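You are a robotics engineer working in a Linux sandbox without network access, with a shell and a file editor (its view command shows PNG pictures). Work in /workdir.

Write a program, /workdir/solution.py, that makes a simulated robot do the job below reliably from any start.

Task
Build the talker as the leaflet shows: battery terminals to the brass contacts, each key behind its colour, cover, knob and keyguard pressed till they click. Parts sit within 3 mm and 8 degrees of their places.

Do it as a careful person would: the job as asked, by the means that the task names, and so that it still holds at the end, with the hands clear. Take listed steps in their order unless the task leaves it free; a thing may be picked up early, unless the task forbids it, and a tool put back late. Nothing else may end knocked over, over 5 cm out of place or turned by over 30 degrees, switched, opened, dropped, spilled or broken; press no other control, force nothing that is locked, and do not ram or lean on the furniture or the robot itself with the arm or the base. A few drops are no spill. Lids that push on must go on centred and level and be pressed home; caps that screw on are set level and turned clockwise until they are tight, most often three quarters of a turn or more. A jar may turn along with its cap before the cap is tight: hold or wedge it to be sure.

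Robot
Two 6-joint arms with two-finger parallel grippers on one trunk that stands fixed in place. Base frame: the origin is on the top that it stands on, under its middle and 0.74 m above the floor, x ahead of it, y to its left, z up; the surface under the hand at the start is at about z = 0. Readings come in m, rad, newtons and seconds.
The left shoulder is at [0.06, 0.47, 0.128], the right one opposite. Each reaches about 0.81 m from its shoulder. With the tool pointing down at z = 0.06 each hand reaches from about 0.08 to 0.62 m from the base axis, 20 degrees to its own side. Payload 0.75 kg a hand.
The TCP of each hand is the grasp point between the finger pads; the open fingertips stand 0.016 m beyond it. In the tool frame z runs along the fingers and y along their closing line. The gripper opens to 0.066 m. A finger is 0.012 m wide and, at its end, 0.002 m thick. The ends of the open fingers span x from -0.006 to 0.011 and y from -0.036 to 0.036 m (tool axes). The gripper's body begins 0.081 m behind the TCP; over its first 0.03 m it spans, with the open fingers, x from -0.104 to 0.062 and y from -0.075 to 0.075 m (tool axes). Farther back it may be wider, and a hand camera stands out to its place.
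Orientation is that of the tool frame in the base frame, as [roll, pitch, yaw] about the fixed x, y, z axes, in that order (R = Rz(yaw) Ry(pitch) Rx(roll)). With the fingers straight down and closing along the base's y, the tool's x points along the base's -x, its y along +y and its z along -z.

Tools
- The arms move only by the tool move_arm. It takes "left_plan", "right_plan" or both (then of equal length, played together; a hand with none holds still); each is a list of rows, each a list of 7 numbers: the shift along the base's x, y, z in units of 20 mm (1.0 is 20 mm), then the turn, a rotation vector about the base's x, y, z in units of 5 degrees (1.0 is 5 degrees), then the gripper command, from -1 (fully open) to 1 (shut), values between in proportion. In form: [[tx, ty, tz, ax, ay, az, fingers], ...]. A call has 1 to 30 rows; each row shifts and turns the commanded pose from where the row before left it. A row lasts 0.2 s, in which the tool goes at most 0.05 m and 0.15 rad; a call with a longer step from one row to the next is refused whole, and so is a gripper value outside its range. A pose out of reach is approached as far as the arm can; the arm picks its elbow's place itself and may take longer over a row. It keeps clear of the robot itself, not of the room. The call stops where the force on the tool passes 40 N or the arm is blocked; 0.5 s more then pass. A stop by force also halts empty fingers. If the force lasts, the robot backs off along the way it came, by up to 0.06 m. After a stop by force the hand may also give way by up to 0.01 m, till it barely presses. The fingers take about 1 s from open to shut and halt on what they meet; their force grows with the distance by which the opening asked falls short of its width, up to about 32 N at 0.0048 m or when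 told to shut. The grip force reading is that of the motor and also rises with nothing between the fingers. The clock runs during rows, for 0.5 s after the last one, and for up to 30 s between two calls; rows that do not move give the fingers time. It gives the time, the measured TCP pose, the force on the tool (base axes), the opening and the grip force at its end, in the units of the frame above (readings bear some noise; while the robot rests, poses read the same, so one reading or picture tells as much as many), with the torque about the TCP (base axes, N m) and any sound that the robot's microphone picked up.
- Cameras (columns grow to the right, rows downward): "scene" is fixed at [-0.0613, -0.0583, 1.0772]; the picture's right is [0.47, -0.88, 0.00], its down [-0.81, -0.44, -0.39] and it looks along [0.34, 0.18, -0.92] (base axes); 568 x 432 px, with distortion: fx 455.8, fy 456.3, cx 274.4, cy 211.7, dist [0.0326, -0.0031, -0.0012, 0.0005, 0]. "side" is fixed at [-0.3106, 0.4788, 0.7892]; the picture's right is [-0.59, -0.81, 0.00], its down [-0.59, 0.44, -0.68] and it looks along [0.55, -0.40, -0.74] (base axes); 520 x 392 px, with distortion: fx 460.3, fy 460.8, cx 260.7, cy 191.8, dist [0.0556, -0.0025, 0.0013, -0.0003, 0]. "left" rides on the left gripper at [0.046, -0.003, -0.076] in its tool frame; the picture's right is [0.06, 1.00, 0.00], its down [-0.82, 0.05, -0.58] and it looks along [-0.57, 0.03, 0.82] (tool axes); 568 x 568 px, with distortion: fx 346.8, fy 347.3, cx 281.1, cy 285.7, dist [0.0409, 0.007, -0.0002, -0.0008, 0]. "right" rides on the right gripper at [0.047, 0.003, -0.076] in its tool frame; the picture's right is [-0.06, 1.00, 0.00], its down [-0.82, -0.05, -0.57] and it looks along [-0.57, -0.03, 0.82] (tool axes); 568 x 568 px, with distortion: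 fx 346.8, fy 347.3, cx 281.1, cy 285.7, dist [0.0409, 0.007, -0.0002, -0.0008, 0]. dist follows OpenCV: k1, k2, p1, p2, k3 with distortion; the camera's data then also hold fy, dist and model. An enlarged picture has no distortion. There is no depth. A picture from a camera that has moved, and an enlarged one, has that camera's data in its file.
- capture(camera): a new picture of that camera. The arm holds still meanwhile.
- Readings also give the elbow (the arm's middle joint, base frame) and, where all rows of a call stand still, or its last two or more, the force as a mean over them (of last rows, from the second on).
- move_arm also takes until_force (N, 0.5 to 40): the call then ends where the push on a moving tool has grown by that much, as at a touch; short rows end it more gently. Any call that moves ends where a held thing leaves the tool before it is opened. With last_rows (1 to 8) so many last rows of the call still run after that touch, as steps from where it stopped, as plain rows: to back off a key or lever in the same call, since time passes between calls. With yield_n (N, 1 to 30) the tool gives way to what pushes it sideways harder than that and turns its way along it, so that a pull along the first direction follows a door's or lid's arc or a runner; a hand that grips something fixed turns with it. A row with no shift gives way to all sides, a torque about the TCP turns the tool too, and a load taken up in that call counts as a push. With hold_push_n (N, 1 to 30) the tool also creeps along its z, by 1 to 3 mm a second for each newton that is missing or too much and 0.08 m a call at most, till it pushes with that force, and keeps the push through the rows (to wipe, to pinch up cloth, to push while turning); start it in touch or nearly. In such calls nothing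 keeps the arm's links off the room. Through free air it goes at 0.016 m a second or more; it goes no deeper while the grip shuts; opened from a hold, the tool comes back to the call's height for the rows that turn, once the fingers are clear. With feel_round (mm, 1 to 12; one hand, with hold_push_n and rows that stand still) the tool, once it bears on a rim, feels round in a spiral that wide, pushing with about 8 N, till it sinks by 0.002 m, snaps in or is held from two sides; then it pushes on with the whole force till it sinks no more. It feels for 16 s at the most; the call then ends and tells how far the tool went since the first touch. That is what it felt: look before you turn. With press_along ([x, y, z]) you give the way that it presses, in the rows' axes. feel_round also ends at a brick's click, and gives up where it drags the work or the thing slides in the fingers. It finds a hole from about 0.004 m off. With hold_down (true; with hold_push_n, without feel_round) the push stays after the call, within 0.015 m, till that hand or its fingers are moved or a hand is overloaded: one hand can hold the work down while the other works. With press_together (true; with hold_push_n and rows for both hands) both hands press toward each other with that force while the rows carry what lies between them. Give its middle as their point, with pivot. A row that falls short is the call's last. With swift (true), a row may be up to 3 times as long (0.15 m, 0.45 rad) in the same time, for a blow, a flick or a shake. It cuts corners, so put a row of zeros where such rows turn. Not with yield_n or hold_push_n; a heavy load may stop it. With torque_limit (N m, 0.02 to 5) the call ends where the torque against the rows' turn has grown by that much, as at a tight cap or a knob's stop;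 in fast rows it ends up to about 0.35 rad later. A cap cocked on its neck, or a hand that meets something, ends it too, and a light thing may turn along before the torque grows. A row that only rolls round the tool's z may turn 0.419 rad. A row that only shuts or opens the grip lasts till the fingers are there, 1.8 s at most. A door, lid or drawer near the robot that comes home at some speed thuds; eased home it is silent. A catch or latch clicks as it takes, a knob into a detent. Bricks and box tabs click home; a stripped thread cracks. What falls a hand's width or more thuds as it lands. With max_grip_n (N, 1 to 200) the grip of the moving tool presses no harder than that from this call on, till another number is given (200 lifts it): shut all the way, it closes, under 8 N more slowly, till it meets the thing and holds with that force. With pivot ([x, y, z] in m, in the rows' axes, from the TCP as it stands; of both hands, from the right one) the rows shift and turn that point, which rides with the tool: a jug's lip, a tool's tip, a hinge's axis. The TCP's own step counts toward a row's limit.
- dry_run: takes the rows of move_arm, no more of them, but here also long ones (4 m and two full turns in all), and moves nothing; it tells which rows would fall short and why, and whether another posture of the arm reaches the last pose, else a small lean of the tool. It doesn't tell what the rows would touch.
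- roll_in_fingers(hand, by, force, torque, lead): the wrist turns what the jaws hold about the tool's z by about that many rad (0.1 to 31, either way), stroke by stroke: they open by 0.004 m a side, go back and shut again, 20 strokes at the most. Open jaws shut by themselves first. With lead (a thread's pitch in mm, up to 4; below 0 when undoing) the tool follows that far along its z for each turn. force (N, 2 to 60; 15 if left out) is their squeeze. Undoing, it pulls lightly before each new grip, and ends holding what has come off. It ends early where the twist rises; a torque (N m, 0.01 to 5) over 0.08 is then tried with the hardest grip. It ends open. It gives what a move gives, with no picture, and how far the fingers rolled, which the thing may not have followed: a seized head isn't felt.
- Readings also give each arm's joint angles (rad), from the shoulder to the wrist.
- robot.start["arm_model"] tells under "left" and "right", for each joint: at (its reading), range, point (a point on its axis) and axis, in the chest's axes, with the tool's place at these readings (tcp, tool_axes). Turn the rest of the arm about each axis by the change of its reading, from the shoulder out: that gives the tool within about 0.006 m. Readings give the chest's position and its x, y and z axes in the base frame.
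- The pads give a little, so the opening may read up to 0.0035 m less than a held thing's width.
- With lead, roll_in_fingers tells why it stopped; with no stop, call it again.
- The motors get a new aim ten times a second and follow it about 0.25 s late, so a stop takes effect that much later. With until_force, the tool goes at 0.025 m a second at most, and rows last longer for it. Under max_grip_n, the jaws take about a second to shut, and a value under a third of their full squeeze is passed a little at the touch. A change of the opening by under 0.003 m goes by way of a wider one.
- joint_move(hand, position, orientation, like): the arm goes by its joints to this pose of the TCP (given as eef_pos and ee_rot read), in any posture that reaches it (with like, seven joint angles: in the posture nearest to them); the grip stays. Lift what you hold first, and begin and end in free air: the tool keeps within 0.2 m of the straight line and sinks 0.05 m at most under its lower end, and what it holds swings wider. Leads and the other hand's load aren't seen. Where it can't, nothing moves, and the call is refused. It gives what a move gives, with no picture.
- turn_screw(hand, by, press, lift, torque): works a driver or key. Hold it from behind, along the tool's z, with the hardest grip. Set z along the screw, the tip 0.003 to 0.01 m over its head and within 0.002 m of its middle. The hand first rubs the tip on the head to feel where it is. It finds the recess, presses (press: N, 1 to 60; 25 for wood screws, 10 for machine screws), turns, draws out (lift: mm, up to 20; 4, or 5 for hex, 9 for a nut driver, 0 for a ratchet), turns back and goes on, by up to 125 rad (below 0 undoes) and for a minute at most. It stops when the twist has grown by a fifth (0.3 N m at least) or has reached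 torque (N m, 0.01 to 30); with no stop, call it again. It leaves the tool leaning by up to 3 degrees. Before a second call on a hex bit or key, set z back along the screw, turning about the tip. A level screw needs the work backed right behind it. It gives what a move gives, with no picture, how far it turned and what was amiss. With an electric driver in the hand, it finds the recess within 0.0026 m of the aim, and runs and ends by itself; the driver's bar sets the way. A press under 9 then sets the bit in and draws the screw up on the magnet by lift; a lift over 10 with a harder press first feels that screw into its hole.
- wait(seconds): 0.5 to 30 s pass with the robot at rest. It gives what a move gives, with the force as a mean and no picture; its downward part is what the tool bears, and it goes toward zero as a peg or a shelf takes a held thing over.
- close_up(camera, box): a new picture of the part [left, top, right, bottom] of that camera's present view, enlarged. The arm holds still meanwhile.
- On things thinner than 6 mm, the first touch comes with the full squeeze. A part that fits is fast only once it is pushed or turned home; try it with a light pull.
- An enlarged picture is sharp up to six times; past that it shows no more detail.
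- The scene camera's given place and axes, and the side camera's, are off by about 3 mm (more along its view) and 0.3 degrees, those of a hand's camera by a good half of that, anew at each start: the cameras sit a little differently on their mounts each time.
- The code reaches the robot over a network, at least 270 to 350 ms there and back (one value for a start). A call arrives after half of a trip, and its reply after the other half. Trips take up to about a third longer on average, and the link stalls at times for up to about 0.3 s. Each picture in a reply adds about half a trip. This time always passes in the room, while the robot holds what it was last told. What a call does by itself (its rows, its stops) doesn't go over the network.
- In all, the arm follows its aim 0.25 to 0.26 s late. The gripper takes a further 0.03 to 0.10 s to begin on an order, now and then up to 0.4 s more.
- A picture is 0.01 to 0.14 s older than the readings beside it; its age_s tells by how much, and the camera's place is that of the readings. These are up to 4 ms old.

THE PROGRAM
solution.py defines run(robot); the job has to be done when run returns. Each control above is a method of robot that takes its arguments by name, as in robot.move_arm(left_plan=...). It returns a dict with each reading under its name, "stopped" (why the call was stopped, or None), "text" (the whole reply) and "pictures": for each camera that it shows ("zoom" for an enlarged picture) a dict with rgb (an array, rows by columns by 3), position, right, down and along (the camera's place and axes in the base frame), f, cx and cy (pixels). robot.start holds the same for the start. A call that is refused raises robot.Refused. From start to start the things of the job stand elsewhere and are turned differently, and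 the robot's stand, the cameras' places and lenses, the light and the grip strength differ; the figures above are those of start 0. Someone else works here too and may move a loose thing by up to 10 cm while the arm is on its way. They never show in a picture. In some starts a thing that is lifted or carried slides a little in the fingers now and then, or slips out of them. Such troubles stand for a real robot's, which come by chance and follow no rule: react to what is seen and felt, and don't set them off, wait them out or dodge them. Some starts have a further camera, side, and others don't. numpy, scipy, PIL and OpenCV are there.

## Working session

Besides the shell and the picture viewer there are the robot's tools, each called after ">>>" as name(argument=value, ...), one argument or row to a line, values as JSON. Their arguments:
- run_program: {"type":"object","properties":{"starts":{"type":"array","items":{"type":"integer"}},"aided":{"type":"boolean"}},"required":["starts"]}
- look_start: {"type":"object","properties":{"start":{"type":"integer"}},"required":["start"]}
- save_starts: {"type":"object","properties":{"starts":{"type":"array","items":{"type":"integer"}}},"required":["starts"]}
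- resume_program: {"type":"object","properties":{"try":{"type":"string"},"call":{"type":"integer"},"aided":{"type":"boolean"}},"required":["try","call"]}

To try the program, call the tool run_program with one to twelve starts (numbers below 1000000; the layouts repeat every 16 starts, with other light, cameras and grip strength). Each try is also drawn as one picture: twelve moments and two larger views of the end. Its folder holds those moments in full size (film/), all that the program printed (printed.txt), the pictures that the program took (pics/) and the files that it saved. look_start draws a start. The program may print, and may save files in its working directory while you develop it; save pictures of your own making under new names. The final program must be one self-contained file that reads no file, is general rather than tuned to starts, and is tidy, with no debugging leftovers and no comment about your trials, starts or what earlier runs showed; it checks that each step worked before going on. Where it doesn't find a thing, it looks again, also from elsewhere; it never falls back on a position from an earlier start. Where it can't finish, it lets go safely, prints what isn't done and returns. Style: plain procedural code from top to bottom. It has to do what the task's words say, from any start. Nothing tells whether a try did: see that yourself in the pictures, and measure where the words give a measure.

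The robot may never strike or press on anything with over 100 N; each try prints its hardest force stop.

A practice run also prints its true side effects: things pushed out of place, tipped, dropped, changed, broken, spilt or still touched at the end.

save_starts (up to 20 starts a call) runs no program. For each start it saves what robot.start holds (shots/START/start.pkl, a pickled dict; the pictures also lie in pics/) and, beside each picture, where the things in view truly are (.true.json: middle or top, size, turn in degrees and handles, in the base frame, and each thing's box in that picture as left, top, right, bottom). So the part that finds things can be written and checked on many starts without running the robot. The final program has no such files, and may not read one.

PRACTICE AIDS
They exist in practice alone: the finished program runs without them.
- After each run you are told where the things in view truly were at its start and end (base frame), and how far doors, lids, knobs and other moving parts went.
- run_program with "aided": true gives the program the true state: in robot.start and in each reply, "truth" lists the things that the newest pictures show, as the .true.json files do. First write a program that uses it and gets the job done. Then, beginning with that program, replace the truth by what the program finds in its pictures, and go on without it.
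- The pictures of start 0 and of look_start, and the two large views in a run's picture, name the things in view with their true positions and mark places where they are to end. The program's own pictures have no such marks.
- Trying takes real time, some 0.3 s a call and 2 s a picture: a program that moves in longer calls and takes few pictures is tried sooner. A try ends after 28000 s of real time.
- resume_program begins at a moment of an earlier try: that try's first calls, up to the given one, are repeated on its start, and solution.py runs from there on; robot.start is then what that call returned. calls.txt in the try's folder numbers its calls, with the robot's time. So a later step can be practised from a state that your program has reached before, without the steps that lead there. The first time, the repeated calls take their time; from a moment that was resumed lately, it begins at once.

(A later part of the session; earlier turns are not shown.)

```bash
cd /workdir && ls && wc -l src/*.py dev.py && cat mk.sh && cat src/a_geometry.py src/b_models.py
```

```text
ba.py
ba2.py
ba3.py
ba4.py
ba5.py
dev.py
ed.py
exp14.py
exp2.py
exp3.py
exp4.py
exp5.py
exp6.py
exp7.py
exp8.py
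fits5.pkl
fits5b.pkl
lg.sh
lib.py
mk.sh
mont.py
o1.txt
o2.txt
old_b_models.py
ortho.py
pics
rows.pkl
runs
shots
slides.py
sm.py
sm.sh
solution.py
src
stack.py
start0
t1.py
t10.py
t11.py
t12.py
t13.py
t14.py
t15.py
t16.py
t2.py
t3.py
t4.py
t5.py
t6.py
t7.py
t8.py
t9.py
vw.py
  198 src/a_geometry.py
  122 src/b_models.py
  210 src/c_vision.py
  155 src/c_vision2.py
   72 src/d_kinematics.py
  193 src/e_motion.py
  279 src/f_looking.py
  102 src/g_planning.py
  277 src/h_steps.py
   68 dev.py
 1676 total
cd /workdir; cat src/*.py $1 dev.py > solution.py; python3 -c "import solution"; date
"""Builds the talker: battery, speaker, cover, knob, switches, keys and keyguard.

Every part and the base have a model made of boxes and cylinders. The models' edges are
fitted to the pictures: the fixed cameras tell where things lie, and a hand's camera tells
where the held part is with respect to its seat. Poses are 4 x 4 matrices, lengths metres.
"""
import itertools

import cv2
import numpy as np
from scipy.spatial import ConvexHull
from scipy.spatial.transform import Rotation

MM = 0.001
DEG = np.pi / 180
UP = np.array([0.0, 0.0, 1.0])


# ---------------------------------------------------------------- poses

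def make_pose(position=(0, 0, 0), turn=(0, 0, 0)):
    pose = np.eye(4)
    pose[:3, :3] = cv2.Rodrigues(np.array(turn, float))[0]
    pose[:3, 3] = position
    return pose


def flat_pose(x, y, z=0.0, yaw=0.0):
    return make_pose((x, y, z), (0, 0, yaw))


def inverse(pose):
    back = np.eye(4)
    back[:3, :3] = pose[:3, :3].T
    back[:3, 3] = -pose[:3, :3].T @ pose[:3, 3]
    return back


def carry(pose, points):
    return np.asarray(points) @ pose[:3, :3].T + pose[:3, 3]


def nudged(pose, step):
    """The pose shifted by step[:3] and turned about its own origin by step[3:]."""
    moved = make_pose(turn=step[3:]) @ pose
    moved[:3, 3] = pose[:3, 3] + step[:3]
    return moved


def raised(pose, height):
    return make_pose((0, 0, height)) @ pose


def gap(start, end):
    """The step that `nudged` needs to take one pose to the other."""
    turn = Rotation.from_matrix(end[:3, :3] @ start[:3, :3].T).as_rotvec()
    return np.r_[end[:3, 3] - start[:3, 3], turn]


def lever(offset):
    """Turns a step about one point into the same step about a point at this offset from it."""
    rates = np.eye(6)
    rates[:3, 3:] = np.cross(np.eye(3), offset).T
    return rates


def yaw_of(pose):
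    return np.arctan2(pose[1, 0], pose[0, 0])


def tilt_of(pose):
    return np.arccos(np.clip(pose[2, 2], -1, 1))


def wrap(angle, period=2 * np.pi):
    return (angle + period / 2) % period - period / 2


def unit(vectors):
    return vectors / np.maximum(np.linalg.norm(vectors, axis=-1, keepdims=True), 1e-12)


# ---------------------------------------------------------------- solids
# A solid is convex but for upright bores. Each row of its "edges" holds a point on an edge,
# the normals of the two faces that meet there and the radius that the edge is rounded with.

def ring_edges(x, y, z, radius, outward, upward, bevel, spacing):
    count = max(16, int(2 * np.pi * radius / spacing))
    rows = []
    for angle in np.arange(count) * 2 * np.pi / count:
        c, s = np.cos(angle), np.sin(angle)
        rows.append([x + radius * c, y + radius * s, z, outward * c, outward * s, 0, 0, 0, upward, bevel])
    return rows


def box(middle, size, heights, colour, bevel=0.0, bores=(), spacing=2.5):
    """An upright box, given in millimetres; bores are (x, y, diameter)."""
    centre = np.array([*middle, np.mean(heights)]) * MM
    half = np.array([*size, heights[1] - heights[0]]) * MM / 2
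    axes, edges = np.eye(3), []
    for a, b, c in ((0, 1, 2), (1, 0, 2), (2, 0, 1)):
        reach = half[a] - (bevel + 1.0) * MM
        if reach <= 0:
            continue
        for sb in (-1, 1) if half[b] > 0.1 * MM else (1,):
            for sc in (-1, 1) if half[c] > 0.1 * MM else (1,):
                for along in np.linspace(-reach, reach, int(2 * reach / (spacing * MM)) + 2):
                    point = centre + along * axes[a] + sb * half[b] * axes[b] + sc * half[c] * axes[c]
                    edges.append([*point, *(sb * axes[b]), *(sc * axes[c]), bevel * MM])
    bores = [(x * MM, y * MM, d * MM / 2) for x, y, d in bores]
    for x, y, radius in bores:
        edges += ring_edges(x, y, heights[1] * MM, radius, -1, 1, 0, spacing * MM)
        edges += ring_edges(x, y, heights[0] * MM, radius, -1, -1, 0, spacing * MM)
    return {"normals": np.r_[axes, -axes], "limits": np.r_[centre + half, half - centre], "round": None,
            "bores": bores, "colour": np.array(colour, float), "edges": np.array(edges)}


def cylinder(middle, diameter, heights, colour, bevel=0.0, bore=0.0, spacing=2.5):
    """An upright cylinder or tube, given in millimetres."""
    x, y, radius = middle[0] * MM, middle[1] * MM, diameter * MM / 2
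    low, high = heights[0] * MM, heights[1] * MM
    edges = []
    for z, upward in ((high, 1), (low, -1)) if high - low > 0.2 * MM else ((high, 1),):
        edges += ring_edges(x, y, z, radius, 1, upward, bevel * MM, spacing * MM)
        if bore:
            edges += ring_edges(x, y, z, bore * MM / 2, -1, upward, bevel * MM, spacing * MM)
    return {"normals": np.array([UP, -UP]), "limits": np.array([high, -low]), "round": (x, y, radius),
            "bores": [(x, y, bore * MM / 2)] if bore else [], "colour": np.array(colour, float),
            "edges": np.array(edges)}


def hull(corners, colour=(np.nan,) * 3, lines=()):
    """A convex shape given by its corners in millimetres; `lines` are the pairs of corners to be fitted.

    Without a colour it only hides what lies behind it.
    """
    corners = np.array(corners, float) * MM
    planes = np.unique(ConvexHull(corners).equations.round(9), axis=0)
    edges = []
    for a, b in lines:
        faces = planes[np.argsort(np.abs(planes[:, :3] @ (corners[a] + corners[b]) / 2 + planes[:, 3]))[:2], :3]
        edges += [[*(corners[a] + share * (corners[b] - corners[a])), *faces.ravel(), 0]
                  for share in np.linspace(0.1, 0.9, 14)]
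    return {"normals": planes[:, :3], "limits": -planes[:, 3], "round": None, "bores": [],
            "colour": np.array(colour, float), "edges": np.array(edges).reshape(-1, 10)}


def cross_circle(origin, rays, circle):
    """Where rays enter and leave an endless upright cylinder."""
    offset = origin[:2] - circle[:2]
    a = np.maximum((rays[:, :2] ** 2).sum(1), 1e-12)
    b = rays[:, :2] @ offset
    square = b * b - a * (offset @ offset - circle[2] ** 2)
    root = np.sqrt(np.maximum(square, 0))
    return np.where(square > 0, (-b - root) / a, np.inf), np.where(square > 0, (root - b) / a, -np.inf)


def cast_rays(bodies, origin, rays):
    """Distance and expected colour along unit rays, for bodies given as (solids, pose)."""
    depth = np.full(len(rays), np.inf)
    colour = np.tile(np.array(WOOD, float), (len(rays), 1))
    for solids, pose in bodies:
        start, ways = carry(inverse(pose), origin), rays @ pose[:3, :3]
        for solid in solids:
            rate = ways @ solid["normals"].T
            rate[np.abs(rate) < 1e-12] = 1e-12
            reach = (solid["limits"] - solid["normals"] @ start) / rate
            entries = np.where(rate < 0, reach, -np.inf)
            enter, leave = entries.max(1), np.where(rate > 0, reach, np.inf).min(1)
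            lit = solid["normals"][entries.argmax(1)] @ pose[2, :3] > 0.4
            if solid["round"]:
                first, last = cross_circle(start, ways, solid["round"])
                lit &= enter > first
                enter, leave = np.maximum(enter, first), np.minimum(leave, last)
            for bore in solid["bores"]:
                first, last = cross_circle(start, ways, bore)
                inside = (first < enter) & (enter < last)
                lit &= ~inside
                enter = np.where(inside, last, enter)
            hit = (enter < leave) & (leave > 0) & (enter < depth)
            depth[hit] = enter[hit]
            colour[hit] = solid["colour"] * np.where(lit[hit], 1.0, SIDE_SHADE)[:, None]
    return depth, colour


def distance_to(bodies, points):
    """How far each point lies outside the nearest of the bodies."""
    nearest = np.full(len(points), np.inf)
    for solids, pose in bodies:
        local = carry(inverse(pose), points)
        for solid in solids:
            outside = local @ solid["normals"].T - solid["limits"]
            if solid["round"]:
                outside = np.c_[outside, np.linalg.norm(local[:, :2] - solid["round"][:2], axis=1) - solid["round"][2]]
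            nearest = np.minimum(nearest, np.linalg.norm(np.maximum(outside, 0), axis=1) + np.minimum(outside.max(1), 0))
    return nearest


# ---------------------------------------------------------------- the kit
# Each thing's origin is the middle of its underside. The base's x runs from the labels to the
# back and its y from the red label to the blue one; a long part's x runs along it.

WOOD = (185, 145, 90)
SLATE, GREY, WHITE, BLACK = (80, 80, 82), (175, 172, 165), (205, 195, 180), (42, 40, 38)
STEEL, BRASS, YELLOW, TEAL = (150, 140, 128), (185, 130, 30), (225, 170, 35), (50, 125, 85)
HOLLOW = (85, 65, 40)
KEY_COLOURS = {"blue": (50, 95, 170), "green": (55, 140, 65), "red": (195, 50, 42)}
SIDE_SHADE = 0.7

FLOOR = 10.0
FRONT_ROW, BACK_ROW, LABEL_ROW = -23.9, 42.15, -63.8
KEY_PLACES = (68.0, 0.0, -68.0)
BATTERY_Y, SPEAKER_Y, SHAFT_Y = 58.0, -18.0, -74.0


def frame(x, y, size, top):
    walls = []
    for sign in (-1, 1):
        walls.append(box((x + sign * (size[0] - 2.9) / 2, y), (2.9, size[1]), (FLOOR, top), GREY, 1.1))
        walls.append(box((x, y + sign * (size[1] - 2.9) / 2), (size[0], 2.9), (FLOOR, top), GREY, 1.1))
    return walls


def base_solids(labels):
    solids = [box((0, 0), (149.5, 223.5), (2.5, FLOOR), SLATE, 2.7, spacing=4)]
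    for label, y in zip(labels, KEY_PLACES):
        solids.append(box((LABEL_ROW, y), (15.7, 57.0), (10.9, 11.0), KEY_COLOURS[label]))
        solids += frame(FRONT_ROW, y, (28.8, 28.8), 16.7)
    solids += frame(BACK_ROW, BATTERY_Y, (24.8, 55.7), 18.4)
    solids.append(box((BACK_ROW, 30.7), (13.2, 3.5), (18, 34.1), BRASS, 0.8))
    solids.append(cylinder((BACK_ROW, SPEAKER_Y), 47.4, (FLOOR, 16.2), GREY, 1.0, 41.0))
    for diameter, heights in ((16, (FLOOR, 21.9)), (9, (21.9, 40.4)), (6, (40.4, 54.6))):
        solids.append(cylinder((BACK_ROW, SHAFT_Y), diameter, heights, STEEL, 0.5))
    return solids + [box((x, y), (50.6, 6.0), (8, 17.0), GREY, 1.5)
                     for x in (FRONT_ROW, BACK_ROW) for y in (-101.6, 101.6)]


def battery_solids():
    solids = [box((0, 0), (45.2, 17.0), (0, 26.4), TEAL, 1.1, spacing=1.5)]
    solids += [box((16.3, y), (11.1, 0.1), (1.5, 25.0), WHITE, spacing=6) for y in (-8.55, 8.55)]
    return solids + [box((24.1, 0), (3.4, 5.5), (z - 3.5, z + 3.5), STEEL, 1.5) for z in (6.9, 19.6)]


def make_kind(solids, size, tint, symmetry, grips=(), entry=0.0, snaps=False, roughness=1):
    """`symmetry` is the turn that leaves a thing looking the same, in degrees; 0 for a round one.

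    Each of its `grips`, the best first, is the width that the fingers close on, the height of their tips
    above its underside and the turns at which they can do so. A part may first touch its seat at the
    height `entry` above it. `roughness` widens the fit's tolerance.
    """
    return {"solids": solids, "size": np.array(size) * MM, "tint": tint, "symmetry": symmetry * DEG,
            "grips": grips, "entry": entry * MM, "snaps": snaps, "roughness": roughness}


ACROSS, SQUARELY, ANY_WAY = (0, 180), (0, 90, 180, 270), range(0, 360, 15)
LEAFLET = [(x, y, z) for x in (-210, 210) for y, z in ((-30, 0), (29, 105), (120, 262), (162, 0))]
KINDS = {
    "base": make_kind(base_solids(KEY_COLOURS), (150, 224, 10), "slate", 360),
    "leaflet": make_kind([hull(LEAFLET, WHITE, ((0, 4), (0, 1), (4, 5)))], (420, 60, 0), "white", 360, roughness=2),
    "battery": make_kind(battery_solids(), (45, 17.5, 26.5), "green", 360, [(17.2, 12, ACROSS), (17.2, 19, ACROSS)], 21),
    "speaker": make_kind([cylinder((0, 0), 40.0, (0, 19.3), STEEL, 0.3, spacing=3),
                          cylinder((0, 0), 37.0, (19.6, 19.7), BLACK, spacing=1.2)],
                         (40, 40, 20), "black", 0, [(40, 8.5, ANY_WAY)], 6.5),
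    "cover": make_kind([box((0, 0), (216, 58.1), (0, 34), WHITE, 0.3),
                        cylinder((73.8, 0), 9.6, (34, 34.1), BLACK, spacing=1)],
                       (216, 58, 34), "white", 360, [(58, 16, ACROSS)], 14, snaps=True),
    "knob": make_kind([cylinder((0, 0), 21.0, (0, 9), BLACK, 0.3, spacing=1),
                       cylinder((0, 0), 22.3, (9, 19), BLACK, 0.3, spacing=0.7)],
                      (22, 22, 19), "black", 0, [(22.5, 6, ANY_WAY), (22.5, 12, ANY_WAY)], 11, snaps=True, roughness=2.5),
    "switch": make_kind([box((0, 0), (21.8, 21.8), (0, 16), BLACK, 0.85, spacing=1.2),
                         cylinder((0, 0), 9.1, (16, 25.4), YELLOW, 0.85, spacing=0.8)],
                        (22, 22, 16), "black", 90, [(22, 8, SQUARELY), (9, 18, ANY_WAY)], 7),
    "keyguard": make_kind([box((0, 0), (216, 58.1), (0, 28), WHITE, 0.3)] +
                          [cylinder((x, 0), 42.1, (28, 28.1), HOLLOW) for x in KEY_PLACES],
                          (216, 58, 28), "white", 180, [(58, 20.5, ACROSS)], 16, snaps=True),
}
KINDS.update({f"{name} key": make_kind([cylinder((0, 0), 46.3, (0, 1.5), colour, 0.3, spacing=1.5),
                                        cylinder((0, 0), 40.1, (0.5, 24.4), colour, 3.0, spacing=1.5)],
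                                       (43, 43, 25), name, 0, [(39.6, 10, ANY_WAY)], 9)
              for name, colour in KEY_COLOURS.items()})


# ---------------------------------------------------------------- the gripper

FULL_OPENING = 66 * MM
FINGERTIP = np.array([3.5, 0, 16]) * MM
PAD = np.array([3.5, 0, 11]) * MM


def taper(*sections):
    """The corners of a shape whose sections are given as (z, span in x, span in y)."""
    return np.array([(x, y, z) for z, xs, ys in sections for x in xs for y in ys], float)


FINGER_END = taper((16, (-0.9, 9.1), (0, 1.7)), (-10, (-8.1, 14.5), (1.45, 11.9)))
FINGER_SHADES = (taper((17, (-2, 10), (-0.8, 3)), (-70, (-30, 24), (0.5, 39))),
                 taper((-49, (-40, 24), (8, 75)), (-95, (-60, 24), (8, 75))))
FINGERS = {side: [hull(corners * (1, side, 1)) for corners in FINGER_SHADES] for side in (-1, 1)}
FINGER_POINTS = np.concatenate([taper((z, (-1 - 0.3 * (16 - z), 4, 9 + 0.2 * (16 - z)), (0, 2 + 0.4 * (16 - z))))
                                for z in (16, 8, 0, -10, -22, -35, -50)]) * MM
BODY_POINTS = taper((-70, (62,), (-15, 15)), (-75, (-30, 0, 30), (-85, -40, 40, 85)), (-110, (-30, 30, 75), (-40, 40)),
                    (-110, (-30, 30), (-85, 85)), (-81, (-104, -70), (-20, 20)), (-120, (-130,), (-25, 25)),
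                    (-170, (-45, 45), (-45, 45)), (-235, (-40, 40), (-40, 40))) * MM


def gripper_points(tool, opening):
    """Points on the outside of the fingers, and on that of the gripper's body."""
    finger = FINGER_POINTS + (0, opening / 2, 0)
    return carry(tool, np.r_[finger, finger * (1, -1, 1)]), carry(tool, BODY_POINTS)


def pointing_down(yaw, pitch=0.0):
    """The tool's turn with its camera facing along `yaw`; a negative pitch swings the fingers that way."""
    return flat_pose(0, 0, 0, yaw) @ make_pose(turn=(0, np.pi + pitch, 0))


def finger_bodies(tool, opening):
    return [(solids, tool @ make_pose((0, side * opening / 2, 0))) for side, solids in FINGERS.items()]
```

```bash
cd /workdir && cat src/c_vision.py src/c_vision2.py
```

```text
# ---------------------------------------------------------------- fitting models to pictures

def make_view(picture):
    """A picture without distortion, with its camera's pose and lens."""
    pose = np.eye(4)
    axes = np.array([picture["right"], picture["down"], picture["along"]], float).T
    pose[:3, :3] = Rotation.from_matrix(axes).as_matrix()
    pose[:3, 3] = picture["position"]
    f, centre = picture["f"], np.array([picture["cx"], picture["cy"]])
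    image = np.asarray(picture["rgb"], np.float32)
    if picture.get("dist") is not None:
        lens = np.array([[f, 0, centre[0]], [0, picture.get("fy", f), centre[1]], [0, 0, 1]])
        plain = np.array([[f, 0, centre[0]], [0, f, centre[1]], [0, 0, 1]])
        maps = cv2.initUndistortRectifyMap(lens, np.array(picture["dist"], float), None, plain,
                                           image.shape[1::-1], cv2.CV_32FC1)
        image = cv2.remap(image, *maps, cv2.INTER_CUBIC, borderMode=cv2.BORDER_REPLICATE)
    return {"image": image, "pose": pose, "f": f, "centre": centre}


def to_pixels(view, points):
    seen = carry(inverse(view["pose"]), points)
    return view["centre"] + view["f"] * seen[..., :2] / np.maximum(seen[..., 2:], 1e-4)


def to_rays(view, pixels):
    flat = (np.asarray(pixels, float) - view["centre"]) / view["f"]
    return unit(np.concatenate([flat, np.ones_like(flat[..., :1])], -1)) @ view["pose"][:3, :3].T


def on_level(view, pixels, height):
    """Where the pixels' rays meet the level plane at that height."""
    rays, eye = to_rays(view, pixels), view["pose"][:3, 3]
    return eye + rays * (height - eye[2]) / np.minimum(rays[..., 2:], -1e-3)


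def in_picture(view, pixels, margin=4):
    size = np.array(view["image"].shape[1::-1])
    return ((pixels > margin) & (pixels < size - 1 - margin)).all(-1)


def sample(image, pixels):
    pixels = np.asarray(pixels, np.float32)
    return cv2.remap(image, pixels[..., 0], pixels[..., 1], cv2.INTER_LINEAR, borderMode=cv2.BORDER_REPLICATE)


def flank_edges(solid, eye):
    """The two lines along which a cylinder's side turns away from the eye."""
    x, y, radius = solid["round"]
    high, low = solid["limits"] * (1, -1)
    offset = eye[:2] - (x, y)
    margin = solid["edges"][0, 9] + 0.7 * MM
    if np.linalg.norm(offset) <= radius or high - low < 2 * margin + MM:
        return np.zeros((0, 10))
    rows = []
    for sign in (-1, 1):
        angle = np.arctan2(offset[1], offset[0]) + sign * np.arccos(radius / np.linalg.norm(offset))
        faces = [f(angle + side) for side in (-0.1, 0.1) for f in (np.cos, np.sin, np.zeros_like)]
        for z in np.arange(low + margin, high - margin, 1.5 * MM):
            rows.append([x + radius * np.cos(angle), y + radius * np.sin(angle), z, *faces, 0])
    return np.array(rows)


def edge_points(solids, eye):
    """A body's edge rows, where each rounded edge appears from the eye, and how crisp it is (0: turned away)."""
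    rows = np.concatenate([s["edges"] for s in solids] + [flank_edges(s, eye) for s in solids if s["round"]])
    corner, first, second, bevel = rows[:, :3], rows[:, 3:6], rows[:, 6:9], rows[:, 9:]
    sight = unit(eye - corner)
    facing = np.stack([(first * sight).sum(1), (second * sight).sum(1)], 1)
    outline = facing.min(1) <= 0
    grazing = unit(first * np.abs(facing[:, 1:]) + second * np.abs(facing[:, :1]))
    points = corner + bevel * (np.where(outline[:, None], grazing, unit(first + second)) - first - second)
    crisp = np.where(outline | (bevel[:, 0] == 0), 1.0, 0.15) * (facing.max(1) > 0)
    return rows, points, crisp


def visible_edges(view, solids, pose, others):
    """The points of a body's edges that the view should show, with the change of colour across them."""
    eye = carry(inverse(pose), view["pose"][:3, 3])
    rows, points, crisp = edge_points(solids, eye)
    keep = (crisp > 0) & in_picture(view, to_pixels(view, carry(pose, points)), 12)
    rows, points, crisp = rows[keep], points[keep], crisp[keep]
    corner, tangents = rows[:, :3], unit(np.cross(rows[:, 3:6], rows[:, 6:9]))
    pixels = to_pixels(view, carry(pose, corner))
    along = to_pixels(view, carry(pose, corner + 0.1 * MM * tangents)) - pixels
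    across = unit(along)[:, ::-1] * (1, -1)
    distance = np.linalg.norm(eye - corner, axis=1)
    beside = np.concatenate([pixels - 1.5 * across, pixels + 1.5 * across, pixels])
    depth, colour = cast_rays([(solids, pose)] + others, view["pose"][:3, 3], to_rays(view, beside))
    depth, colour = depth.reshape(3, -1), colour.reshape(3, -1, 3)
    change = np.nan_to_num(colour[1] - colour[0])
    keep = (depth[2] > distance - 0.4 * MM) & (depth[:2].min(0) > distance * (1 - 8 / view["f"]) - 2 * MM)
    keep &= np.linalg.norm(change, axis=1) > 25
    keep &= np.linalg.norm(along, axis=1) > 0.02 * MM * view["f"] / distance
    in_shadow = (rows[:, 8] < -0.5) & (depth[:2].max(0) < distance + 3 * MM)
    crisp = np.where(in_shadow, 0.2, crisp)
    return {"points": points[keep], "across": across[keep], "change": change[keep], "crisp": crisp[keep]}


def edge_strength(slopes, change):
    """How well measured colour slopes agree with the expected changes of colour."""
    agreeing = (slopes * unit(change)).sum(-1)
    return np.maximum(agreeing, 0) ** 2 / (np.linalg.norm(slopes, axis=-1) + 1e-3)


def find_edges(view, edges, pose, reach):
    """For each edge point: how many pixels off the picture's edge lies, and how strong it is."""
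    pixels = to_pixels(view, carry(pose, edges["points"]))
    steps = np.arange(-reach - 1.5, reach + 1.6, 0.5)
    sideways = edges["across"][:, ::-1] * (1, -1)
    lines = pixels[:, None] + steps[None, :, None] * edges["across"][:, None]
    profile = np.mean([sample(view["image"], lines + k * sideways[:, None]) for k in (-1.5, 0, 1.5)], 0)
    slopes = (profile[:, 4:] + profile[:, 3:-1] - profile[:, 1:-3] - profile[:, :-4]) / 3
    strength, steps = edge_strength(slopes, edges["change"][:, None]), steps[3:-3]
    before, middle, after = strength[:, :-2], strength[:, 1:-1], strength[:, 2:]
    peaks = np.where((middle >= before) & (middle > after), middle, 0)
    rows, best = np.arange(len(pixels)), (peaks / (1 + (steps / reach) ** 2)).argmax(1)
    a, b, c = before[rows, best], middle[rows, best], after[rows, best]
    offsets = steps[best] + 0.25 * np.clip((a - c) / np.minimum(a - 2 * b + c, -1e-6), -1, 1)
    return offsets, peaks[rows, best]


def edge_slopes(view, edges, pose):
    """How many pixels each edge point moves across its edge for a step of the body's pose."""
    places = carry(pose, edges["points"])
    seen = carry(inverse(view["pose"]), places)
    across = edges["across"]
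    pull = np.c_[across, -(across * seen[:, :2]).sum(1) / seen[:, 2]] * view["f"] / seen[:, 2:]
    pull = pull @ view["pose"][:3, :3].T
    return np.c_[pull, np.cross(places - pose[:3, 3], pull)]


def narrowing(widest, roughness=1):
    """How many pixels off the edges are sought, round by round."""
    return [max(reach, 2 * roughness) for reach in (20, 16, 12, 8, 5, 3, 2) if reach <= widest]


def fit_pose(view, solids, pose, others, spread, reaches, expected=None):
    """Moves a body onto its edges in the view. `spread` tells how far it may lie from `expected`.

    Gives the pose, the share of edge points that match, their number and the pose's uncertainty.
    """
    expected = pose if expected is None else expected
    spread = np.asarray(spread, float)
    stiffness = np.diag(spread ** -2) if spread.ndim == 1 else np.linalg.inv(spread)
    for reach in reaches:
        edges = visible_edges(view, solids, pose, others)
        if len(edges["points"]) < 8:
            return {"pose": pose, "match": 0.0, "count": 0, "variance": np.linalg.inv(stiffness)}
        offsets, strength = find_edges(view, edges, pose, reach)
        slopes = edge_slopes(view, edges, pose)
        trust = np.clip(strength / 12, 0, 1) ** 2 * edges["crisp"]
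        step, pull = np.zeros(6), stiffness @ gap(pose, expected)
        for width in np.geomspace(reach, max(0.2 * reach, 0.3 * reaches[-1]), 6):
            weights = trust / (1 + ((offsets - slopes @ step) / width) ** 2) ** 2
            normal = slopes.T @ (slopes * weights[:, None]) + stiffness
            step = np.linalg.solve(normal, slopes.T @ (weights * offsets) + pull)
        pose = nudged(pose, step)
    matched = (np.abs(offsets - slopes @ step) < 0.6 * reaches[-1]) & (strength > 3)
    plain = edges["crisp"] * np.minimum(np.linalg.norm(edges["change"], axis=1) / 100, 1) ** 2
    return {"pose": pose, "match": plain @ matched / plain.sum(), "count": int(matched.sum()),
            "variance": np.linalg.inv(normal)}


def outline_share(view, solids, pose, others):
    """At how much of a body's outline the view shows an edge of whatever colours, as far as that tells its height."""
    edges = visible_edges(view, solids, pose, others)
    if len(edges["points"]) < 8:
        return 0.0
    pixels = to_pixels(view, carry(pose, edges["points"]))
    before, after = sample(view["image"], [pixels - 2.5 * edges["across"], pixels + 2.5 * edges["across"]])
    offsets, strength = find_edges(view, {**edges, "change": after - before}, pose, 3)
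    weights = edges["crisp"] * np.abs(edge_slopes(view, edges, pose)[:, 2])
    return np.average((np.abs(offsets) < 1.5) & (strength > 2.5), weights=weights)


def best_shift(view, edges, pose, reach, blur):
    """The shift of a body's picture, up to `reach` pixels, that lays its edges best on those seen."""
    chosen = np.flatnonzero(edges["crisp"] > 0.15)
    chosen = chosen[::len(chosen) // 250 + 1]
    if len(chosen) < 6:
        return 0.0, np.zeros(2)
    pixels = to_pixels(view, carry(pose, edges["points"][chosen]))
    low = np.maximum(pixels.min(0) - reach - 3 * blur, 0).astype(int)
    high = (pixels.max(0) + reach + 3 * blur).astype(int)
    smooth = cv2.GaussianBlur(view["image"][low[1]:high[1], low[0]:high[0]], (0, 0), blur)
    across, change = edges["across"][chosen].astype(np.float32), edges["change"][chosen].astype(np.float32)
    images = [cv2.Sobel(smooth, cv2.CV_32F, *order, scale=blur / 8) for order in ((1, 0), (0, 1))]
    steps, scores = np.arange(-np.ceil(reach / blur), np.ceil(reach / blur) + 1) * blur, []
    shifts = np.stack(np.meshgrid(steps, steps), -1)
    for row in shifts:
        shifted = pixels + row[:, None]
        slopes = sum(sample(image, shifted - low) * across[:, k:k + 1] for k, image in enumerate(images))
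        strength = edge_strength(slopes, change) * in_picture(view, shifted, 0)
        scores.append((strength / (strength + 15)).mean(1))
    return np.max(scores), shifts.reshape(-1, 2)[np.argmax(scores)]


def search_pose(view, solids, guesses, others, reach, blur):
    """Slides each guessed pose over its level and gives the one that suits the view best."""
    best_score, best_pose = -1.0, guesses[0]
    for pose in guesses:
        edges = visible_edges(view, solids, pose, others)
        score, shift = best_shift(view, edges, pose, reach, blur)
        if score > max(best_score, 0):
            middle = carry(pose, edges["points"].mean(0))
            moved = on_level(view, to_pixels(view, middle) + shift, middle[2])
            best_score, best_pose = score, make_pose(moved - middle) @ pose
    return best_pose


# ---------------------------------------------------------------- finding things on the table

TABLE = np.array([[-0.08, -0.64], [0.76, 0.64]])
CELL = 2 * MM
SEARCH_TURNS = {"base": (-4, 4, 176, 184), "leaflet": (-2, 0, 2), "battery": range(0, 360, 10),
                "cover": (-4, 4, 176, 184), "switch": range(0, 90, 15), "keyguard": (-4, 4)}


def tints_of(colours):
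    """Which plain colours these are, once the table's wood reads as WOOD."""
    r, g, b = np.moveaxis(np.asarray(colours) + 4.0, -1, 0)
    light, neutral = (r + g + b) / 3, (b > 0.66 * r) & (b < 1.4 * r) & (g < 1.25 * r)
    return {"red": (r > 1.9 * g) & (r > 1.9 * b), "green": (g > 1.12 * r) & (g > 1.12 * b) & (g > 45),
            "blue": (b > 1.5 * r) & (b > 1.2 * g) & (b > 55), "yellow": (b < 0.42 * g) & (r < 1.6 * g) & (g > 100) & (r > g),
            "black": (light < 68) & (b > 0.56 * r) & (b < 1.5 * r) & (g < 1.3 * r),
            "slate": neutral & (light > 45) & (light < 125), "white": neutral & (light > 125)}


def balance(view):
    """Scales a view's colours so that the table reads as WOOD, and sorts its pixels by tint."""
    if "tints" not in view:
        few = view["image"][::5, ::5].reshape(-1, 3)
        r, g, b = few.T
        wooden = (r > 1.02 * g) & (r < 1.6 * g) & (b > 0.42 * g) & (b < 0.78 * g) & (g > 45)
        gains = np.array(WOOD) / np.median(few[wooden], 0) if wooden.sum() > 200 else np.ones(3)
        view["colours"] = cv2.GaussianBlur(view["image"], (0, 0), 0.8) * gains.astype(np.float32)
        view["tints"] = tints_of(view["colours"])
    return view["tints"]


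def likely_places(view, kind, area, count):
    """The poses in the area at which a patch of the kind's colour and shape lies, the likeliest first."""
    tints, size = balance(view), kind["size"]
    patch = tints[kind["tint"]] | tints["yellow"] if kind is KINDS["switch"] else tints[kind["tint"]]
    margin = size[:2].max() / 2 + 10 * MM
    xs, ys = (np.arange(low - margin, high + margin, CELL) for low, high in area.T)
    grid = np.stack([*np.meshgrid(xs, ys, indexing="ij"), np.full((len(xs), len(ys)), 0.8 * size[2])], -1)
    pixels = to_pixels(view, grid)
    plan = sample(patch.astype(np.float32), pixels) * in_picture(view, pixels)
    steps = np.arange(-int(margin / CELL), int(margin / CELL) + 1) * CELL
    dx, dy = np.meshgrid(steps, steps, indexing="ij")
    yaws = np.arange(0, np.pi, 7.5 * DEG) if size[0] != size[1] else np.zeros(1)
    if kind is KINDS["leaflet"]:
        yaws = np.arange(-135, -44, 3) * DEG
    scores = []
    for yaw in yaws:
        along, across = dx * np.cos(yaw) + dy * np.sin(yaw), dy * np.cos(yaw) - dx * np.sin(yaw)
        outside = np.maximum(np.abs(along) - size[0] / 2, np.abs(across) - size[1] / 2)
        if len(yaws) == 1:
            outside = np.hypot(along, across) - size[0] / 2
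        for x, y, radius in (solid["round"] for solid in kind["solids"] if tuple(solid["colour"]) == HOLLOW):
            outside = np.maximum(outside, radius - np.hypot(along - x, across - y))
        inner, outer = outside < -MM, (outside > 4 * MM) & (outside < 10 * MM)
        if kind is KINDS["leaflet"]:
            outer = outer * (across < 0) * np.where(np.abs(along) > size[0] / 2, 5, 1)
        scores.append(cv2.filter2D(plan, -1, (inner / inner.sum() - outer / outer.sum()).astype(np.float32)))
    turn, scores = np.argmax(scores, 0), np.max(scores, 0)
    scores[~((grid[..., :2] > area[0]) & (grid[..., :2] < area[1])).all(-1)] = 0
    places = []
    while len(places) < count and scores.max() > 0.2:
        at = np.unravel_index(scores.argmax(), scores.shape)
        places.append(flat_pose(*grid[at][:2], 0, yaws[turn[at]]))
        scores[np.linalg.norm(grid - grid[at], axis=-1) < 20 * MM + 0.25 * size[:2].max()] = 0
    return places


def pixels_around(view, kind, pose):
    """An even spread of pixels over the place that a thing takes in the view."""
    corners = to_pixels(view, carry(pose, np.concatenate([solid["edges"][:, :3] for solid in kind["solids"]])))
    low = np.maximum(corners.min(0) - 6, 3)
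    high = np.maximum(np.minimum(corners.max(0) + 6, np.array(view["image"].shape[1::-1]) - 4), low + 1)
    step = max(1.0, np.sqrt(np.prod(high - low) / 9000))
    return np.stack(np.meshgrid(*(np.arange(a, b, step) for a, b in zip(low, high))), -1).reshape(-1, 2)


def expected_colours(view, kind, pose, others, pixels):
    """The colours that these pixels should have, and which of them show the thing itself."""
    eye, rays = view["pose"][:3, 3], to_rays(view, pixels)
    depth, colours = cast_rays([(kind["solids"], pose)], eye, rays)
    hidden = cast_rays(others, eye, rays)[0] < depth
    colours[hidden] = np.nan
    return colours, np.isfinite(depth) & ~hidden


def colour_match(view, kind, pose, others):
    """The share of a thing's upper faces that has the right tint; of several tints, the worst."""
    balance(view)
    pixels = pixels_around(view, kind, pose)
    colours, shown = expected_colours(view, kind, pose, others, pixels)
    seen, shares = tints_of(sample(view["colours"], pixels[None])[0]), []
    for colour in {tuple(solid["colour"]) for solid in kind["solids"]}:
        chosen = shown & (colours == colour).all(1)
        names = [name for name in (kind["tint"], "yellow") if tints_of(colour)[name] and colour != BRASS]
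        if chosen.sum() > 12 and names:
            shares.append(seen[names[0]][chosen].mean() - 4 * (kind is KINDS["knob"]) * seen["yellow"][chosen].mean())
        elif chosen.sum() > 12 and colour == HOLLOW:
            shares.append(min(1.0, 1.5 * (1 - seen["white"][chosen].mean())))
    return min(shares, default=0.0)


def right_way_round(view, kind, pose, others):
    """From -1 to 1: how much better the view suits this pose than the same one turned end for end."""
    balance(view)
    turned = pose @ flat_pose(0, 0, 0, np.pi)
    pixels = np.concatenate([pixels_around(view, kind, p) for p in (pose, turned)])
    options = [expected_colours(view, kind, p, others, pixels)[0] for p in (pose, turned)]
    tint = kind["tint"] if kind is not KINDS["base"] else "red"
    this, other = (tints_of(colours)[tint] for colours in options)
    telling = (this != other) & np.isfinite(options[0] + options[1]).all(1)
    if not telling.any():
        return 0.0
    seen = tints_of(sample(view["colours"], pixels[None, telling])[0])[tint]
    return (2.0 * (seen == this[telling]) - 1).sum() / (telling.sum() + 15)


def find_things(view, name, others, area=TABLE, count=4, slack=1.0):
    """The things of a kind that stand in an area of the table, the best match first.

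    `slack` scales how far the view's own height and tilt may be off.
    """
    kind, found = KINDS[name], []
    spread = np.array([10 * MM, 10 * MM, slack * MM, 0.3 * slack * DEG, 0.3 * slack * DEG, 10 * DEG])
    for place in likely_places(view, kind, area, count):
        scale = view["f"] / np.linalg.norm(place[:3, 3] - view["pose"][:3, 3])
        reach = scale * (6 * MM + 0.08 * kind["size"].max())
        guesses = [place @ flat_pose(0, 0, 0, turn * DEG) for turn in SEARCH_TURNS.get(name, (0,))]
        blur = max(1, round(reach / 8))
        pose = search_pose(view, kind["solids"], guesses, others, reach, blur)
        fit = fit_pose(view, kind["solids"], pose, others, spread, (2 + 3 * blur, 2 + 2 * blur, 2 + blur, 3, 2))
        fit["sense"] = 1.0
        if name in ("battery", "cover") and fit["match"] > 0.3:
            fit["sense"] = right_way_round(view, kind, fit["pose"], others)
            if fit["sense"] < 0:
                turned = fit["pose"] @ flat_pose(0, 0, 0, np.pi)
                fit = {**fit_pose(view, kind["solids"], turned, others, spread, (4, 3, 2)), "sense": -fit["sense"]}
        fit["colour"] = colour_match(view, kind, fit["pose"], others) if fit["count"] > 12 else 0.0
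        found.append(fit)
    return sorted(found, key=lambda fit: -fit["match"] - fit["colour"])


def join_tiles(picture, tiles, zoom):
    """One large view from enlarged parts of a fixed camera's picture, each as bright as the whole."""
    view = make_view(picture)
    image = cv2.resize(view["image"], None, fx=zoom, fy=zoom)
    view.update(f=view["f"] * zoom, centre=(view["centre"] + 0.5) * zoom - 0.5, image=image)
    for tile in tiles:
        scale = view["f"] / tile["f"]
        shift = view["centre"] - scale * np.array([tile["cx"], tile["cy"]])
        laid = cv2.warpAffine(np.asarray(tile["rgb"], np.float32), np.c_[scale * np.eye(2), shift],
                              image.shape[1::-1], borderValue=(np.nan,) * 3)
        shown = np.isfinite(laid).all(-1)
        image[shown] = laid[shown] * np.median((image[shown] + 1) / (laid[shown] + 1), 0)
    return view
```

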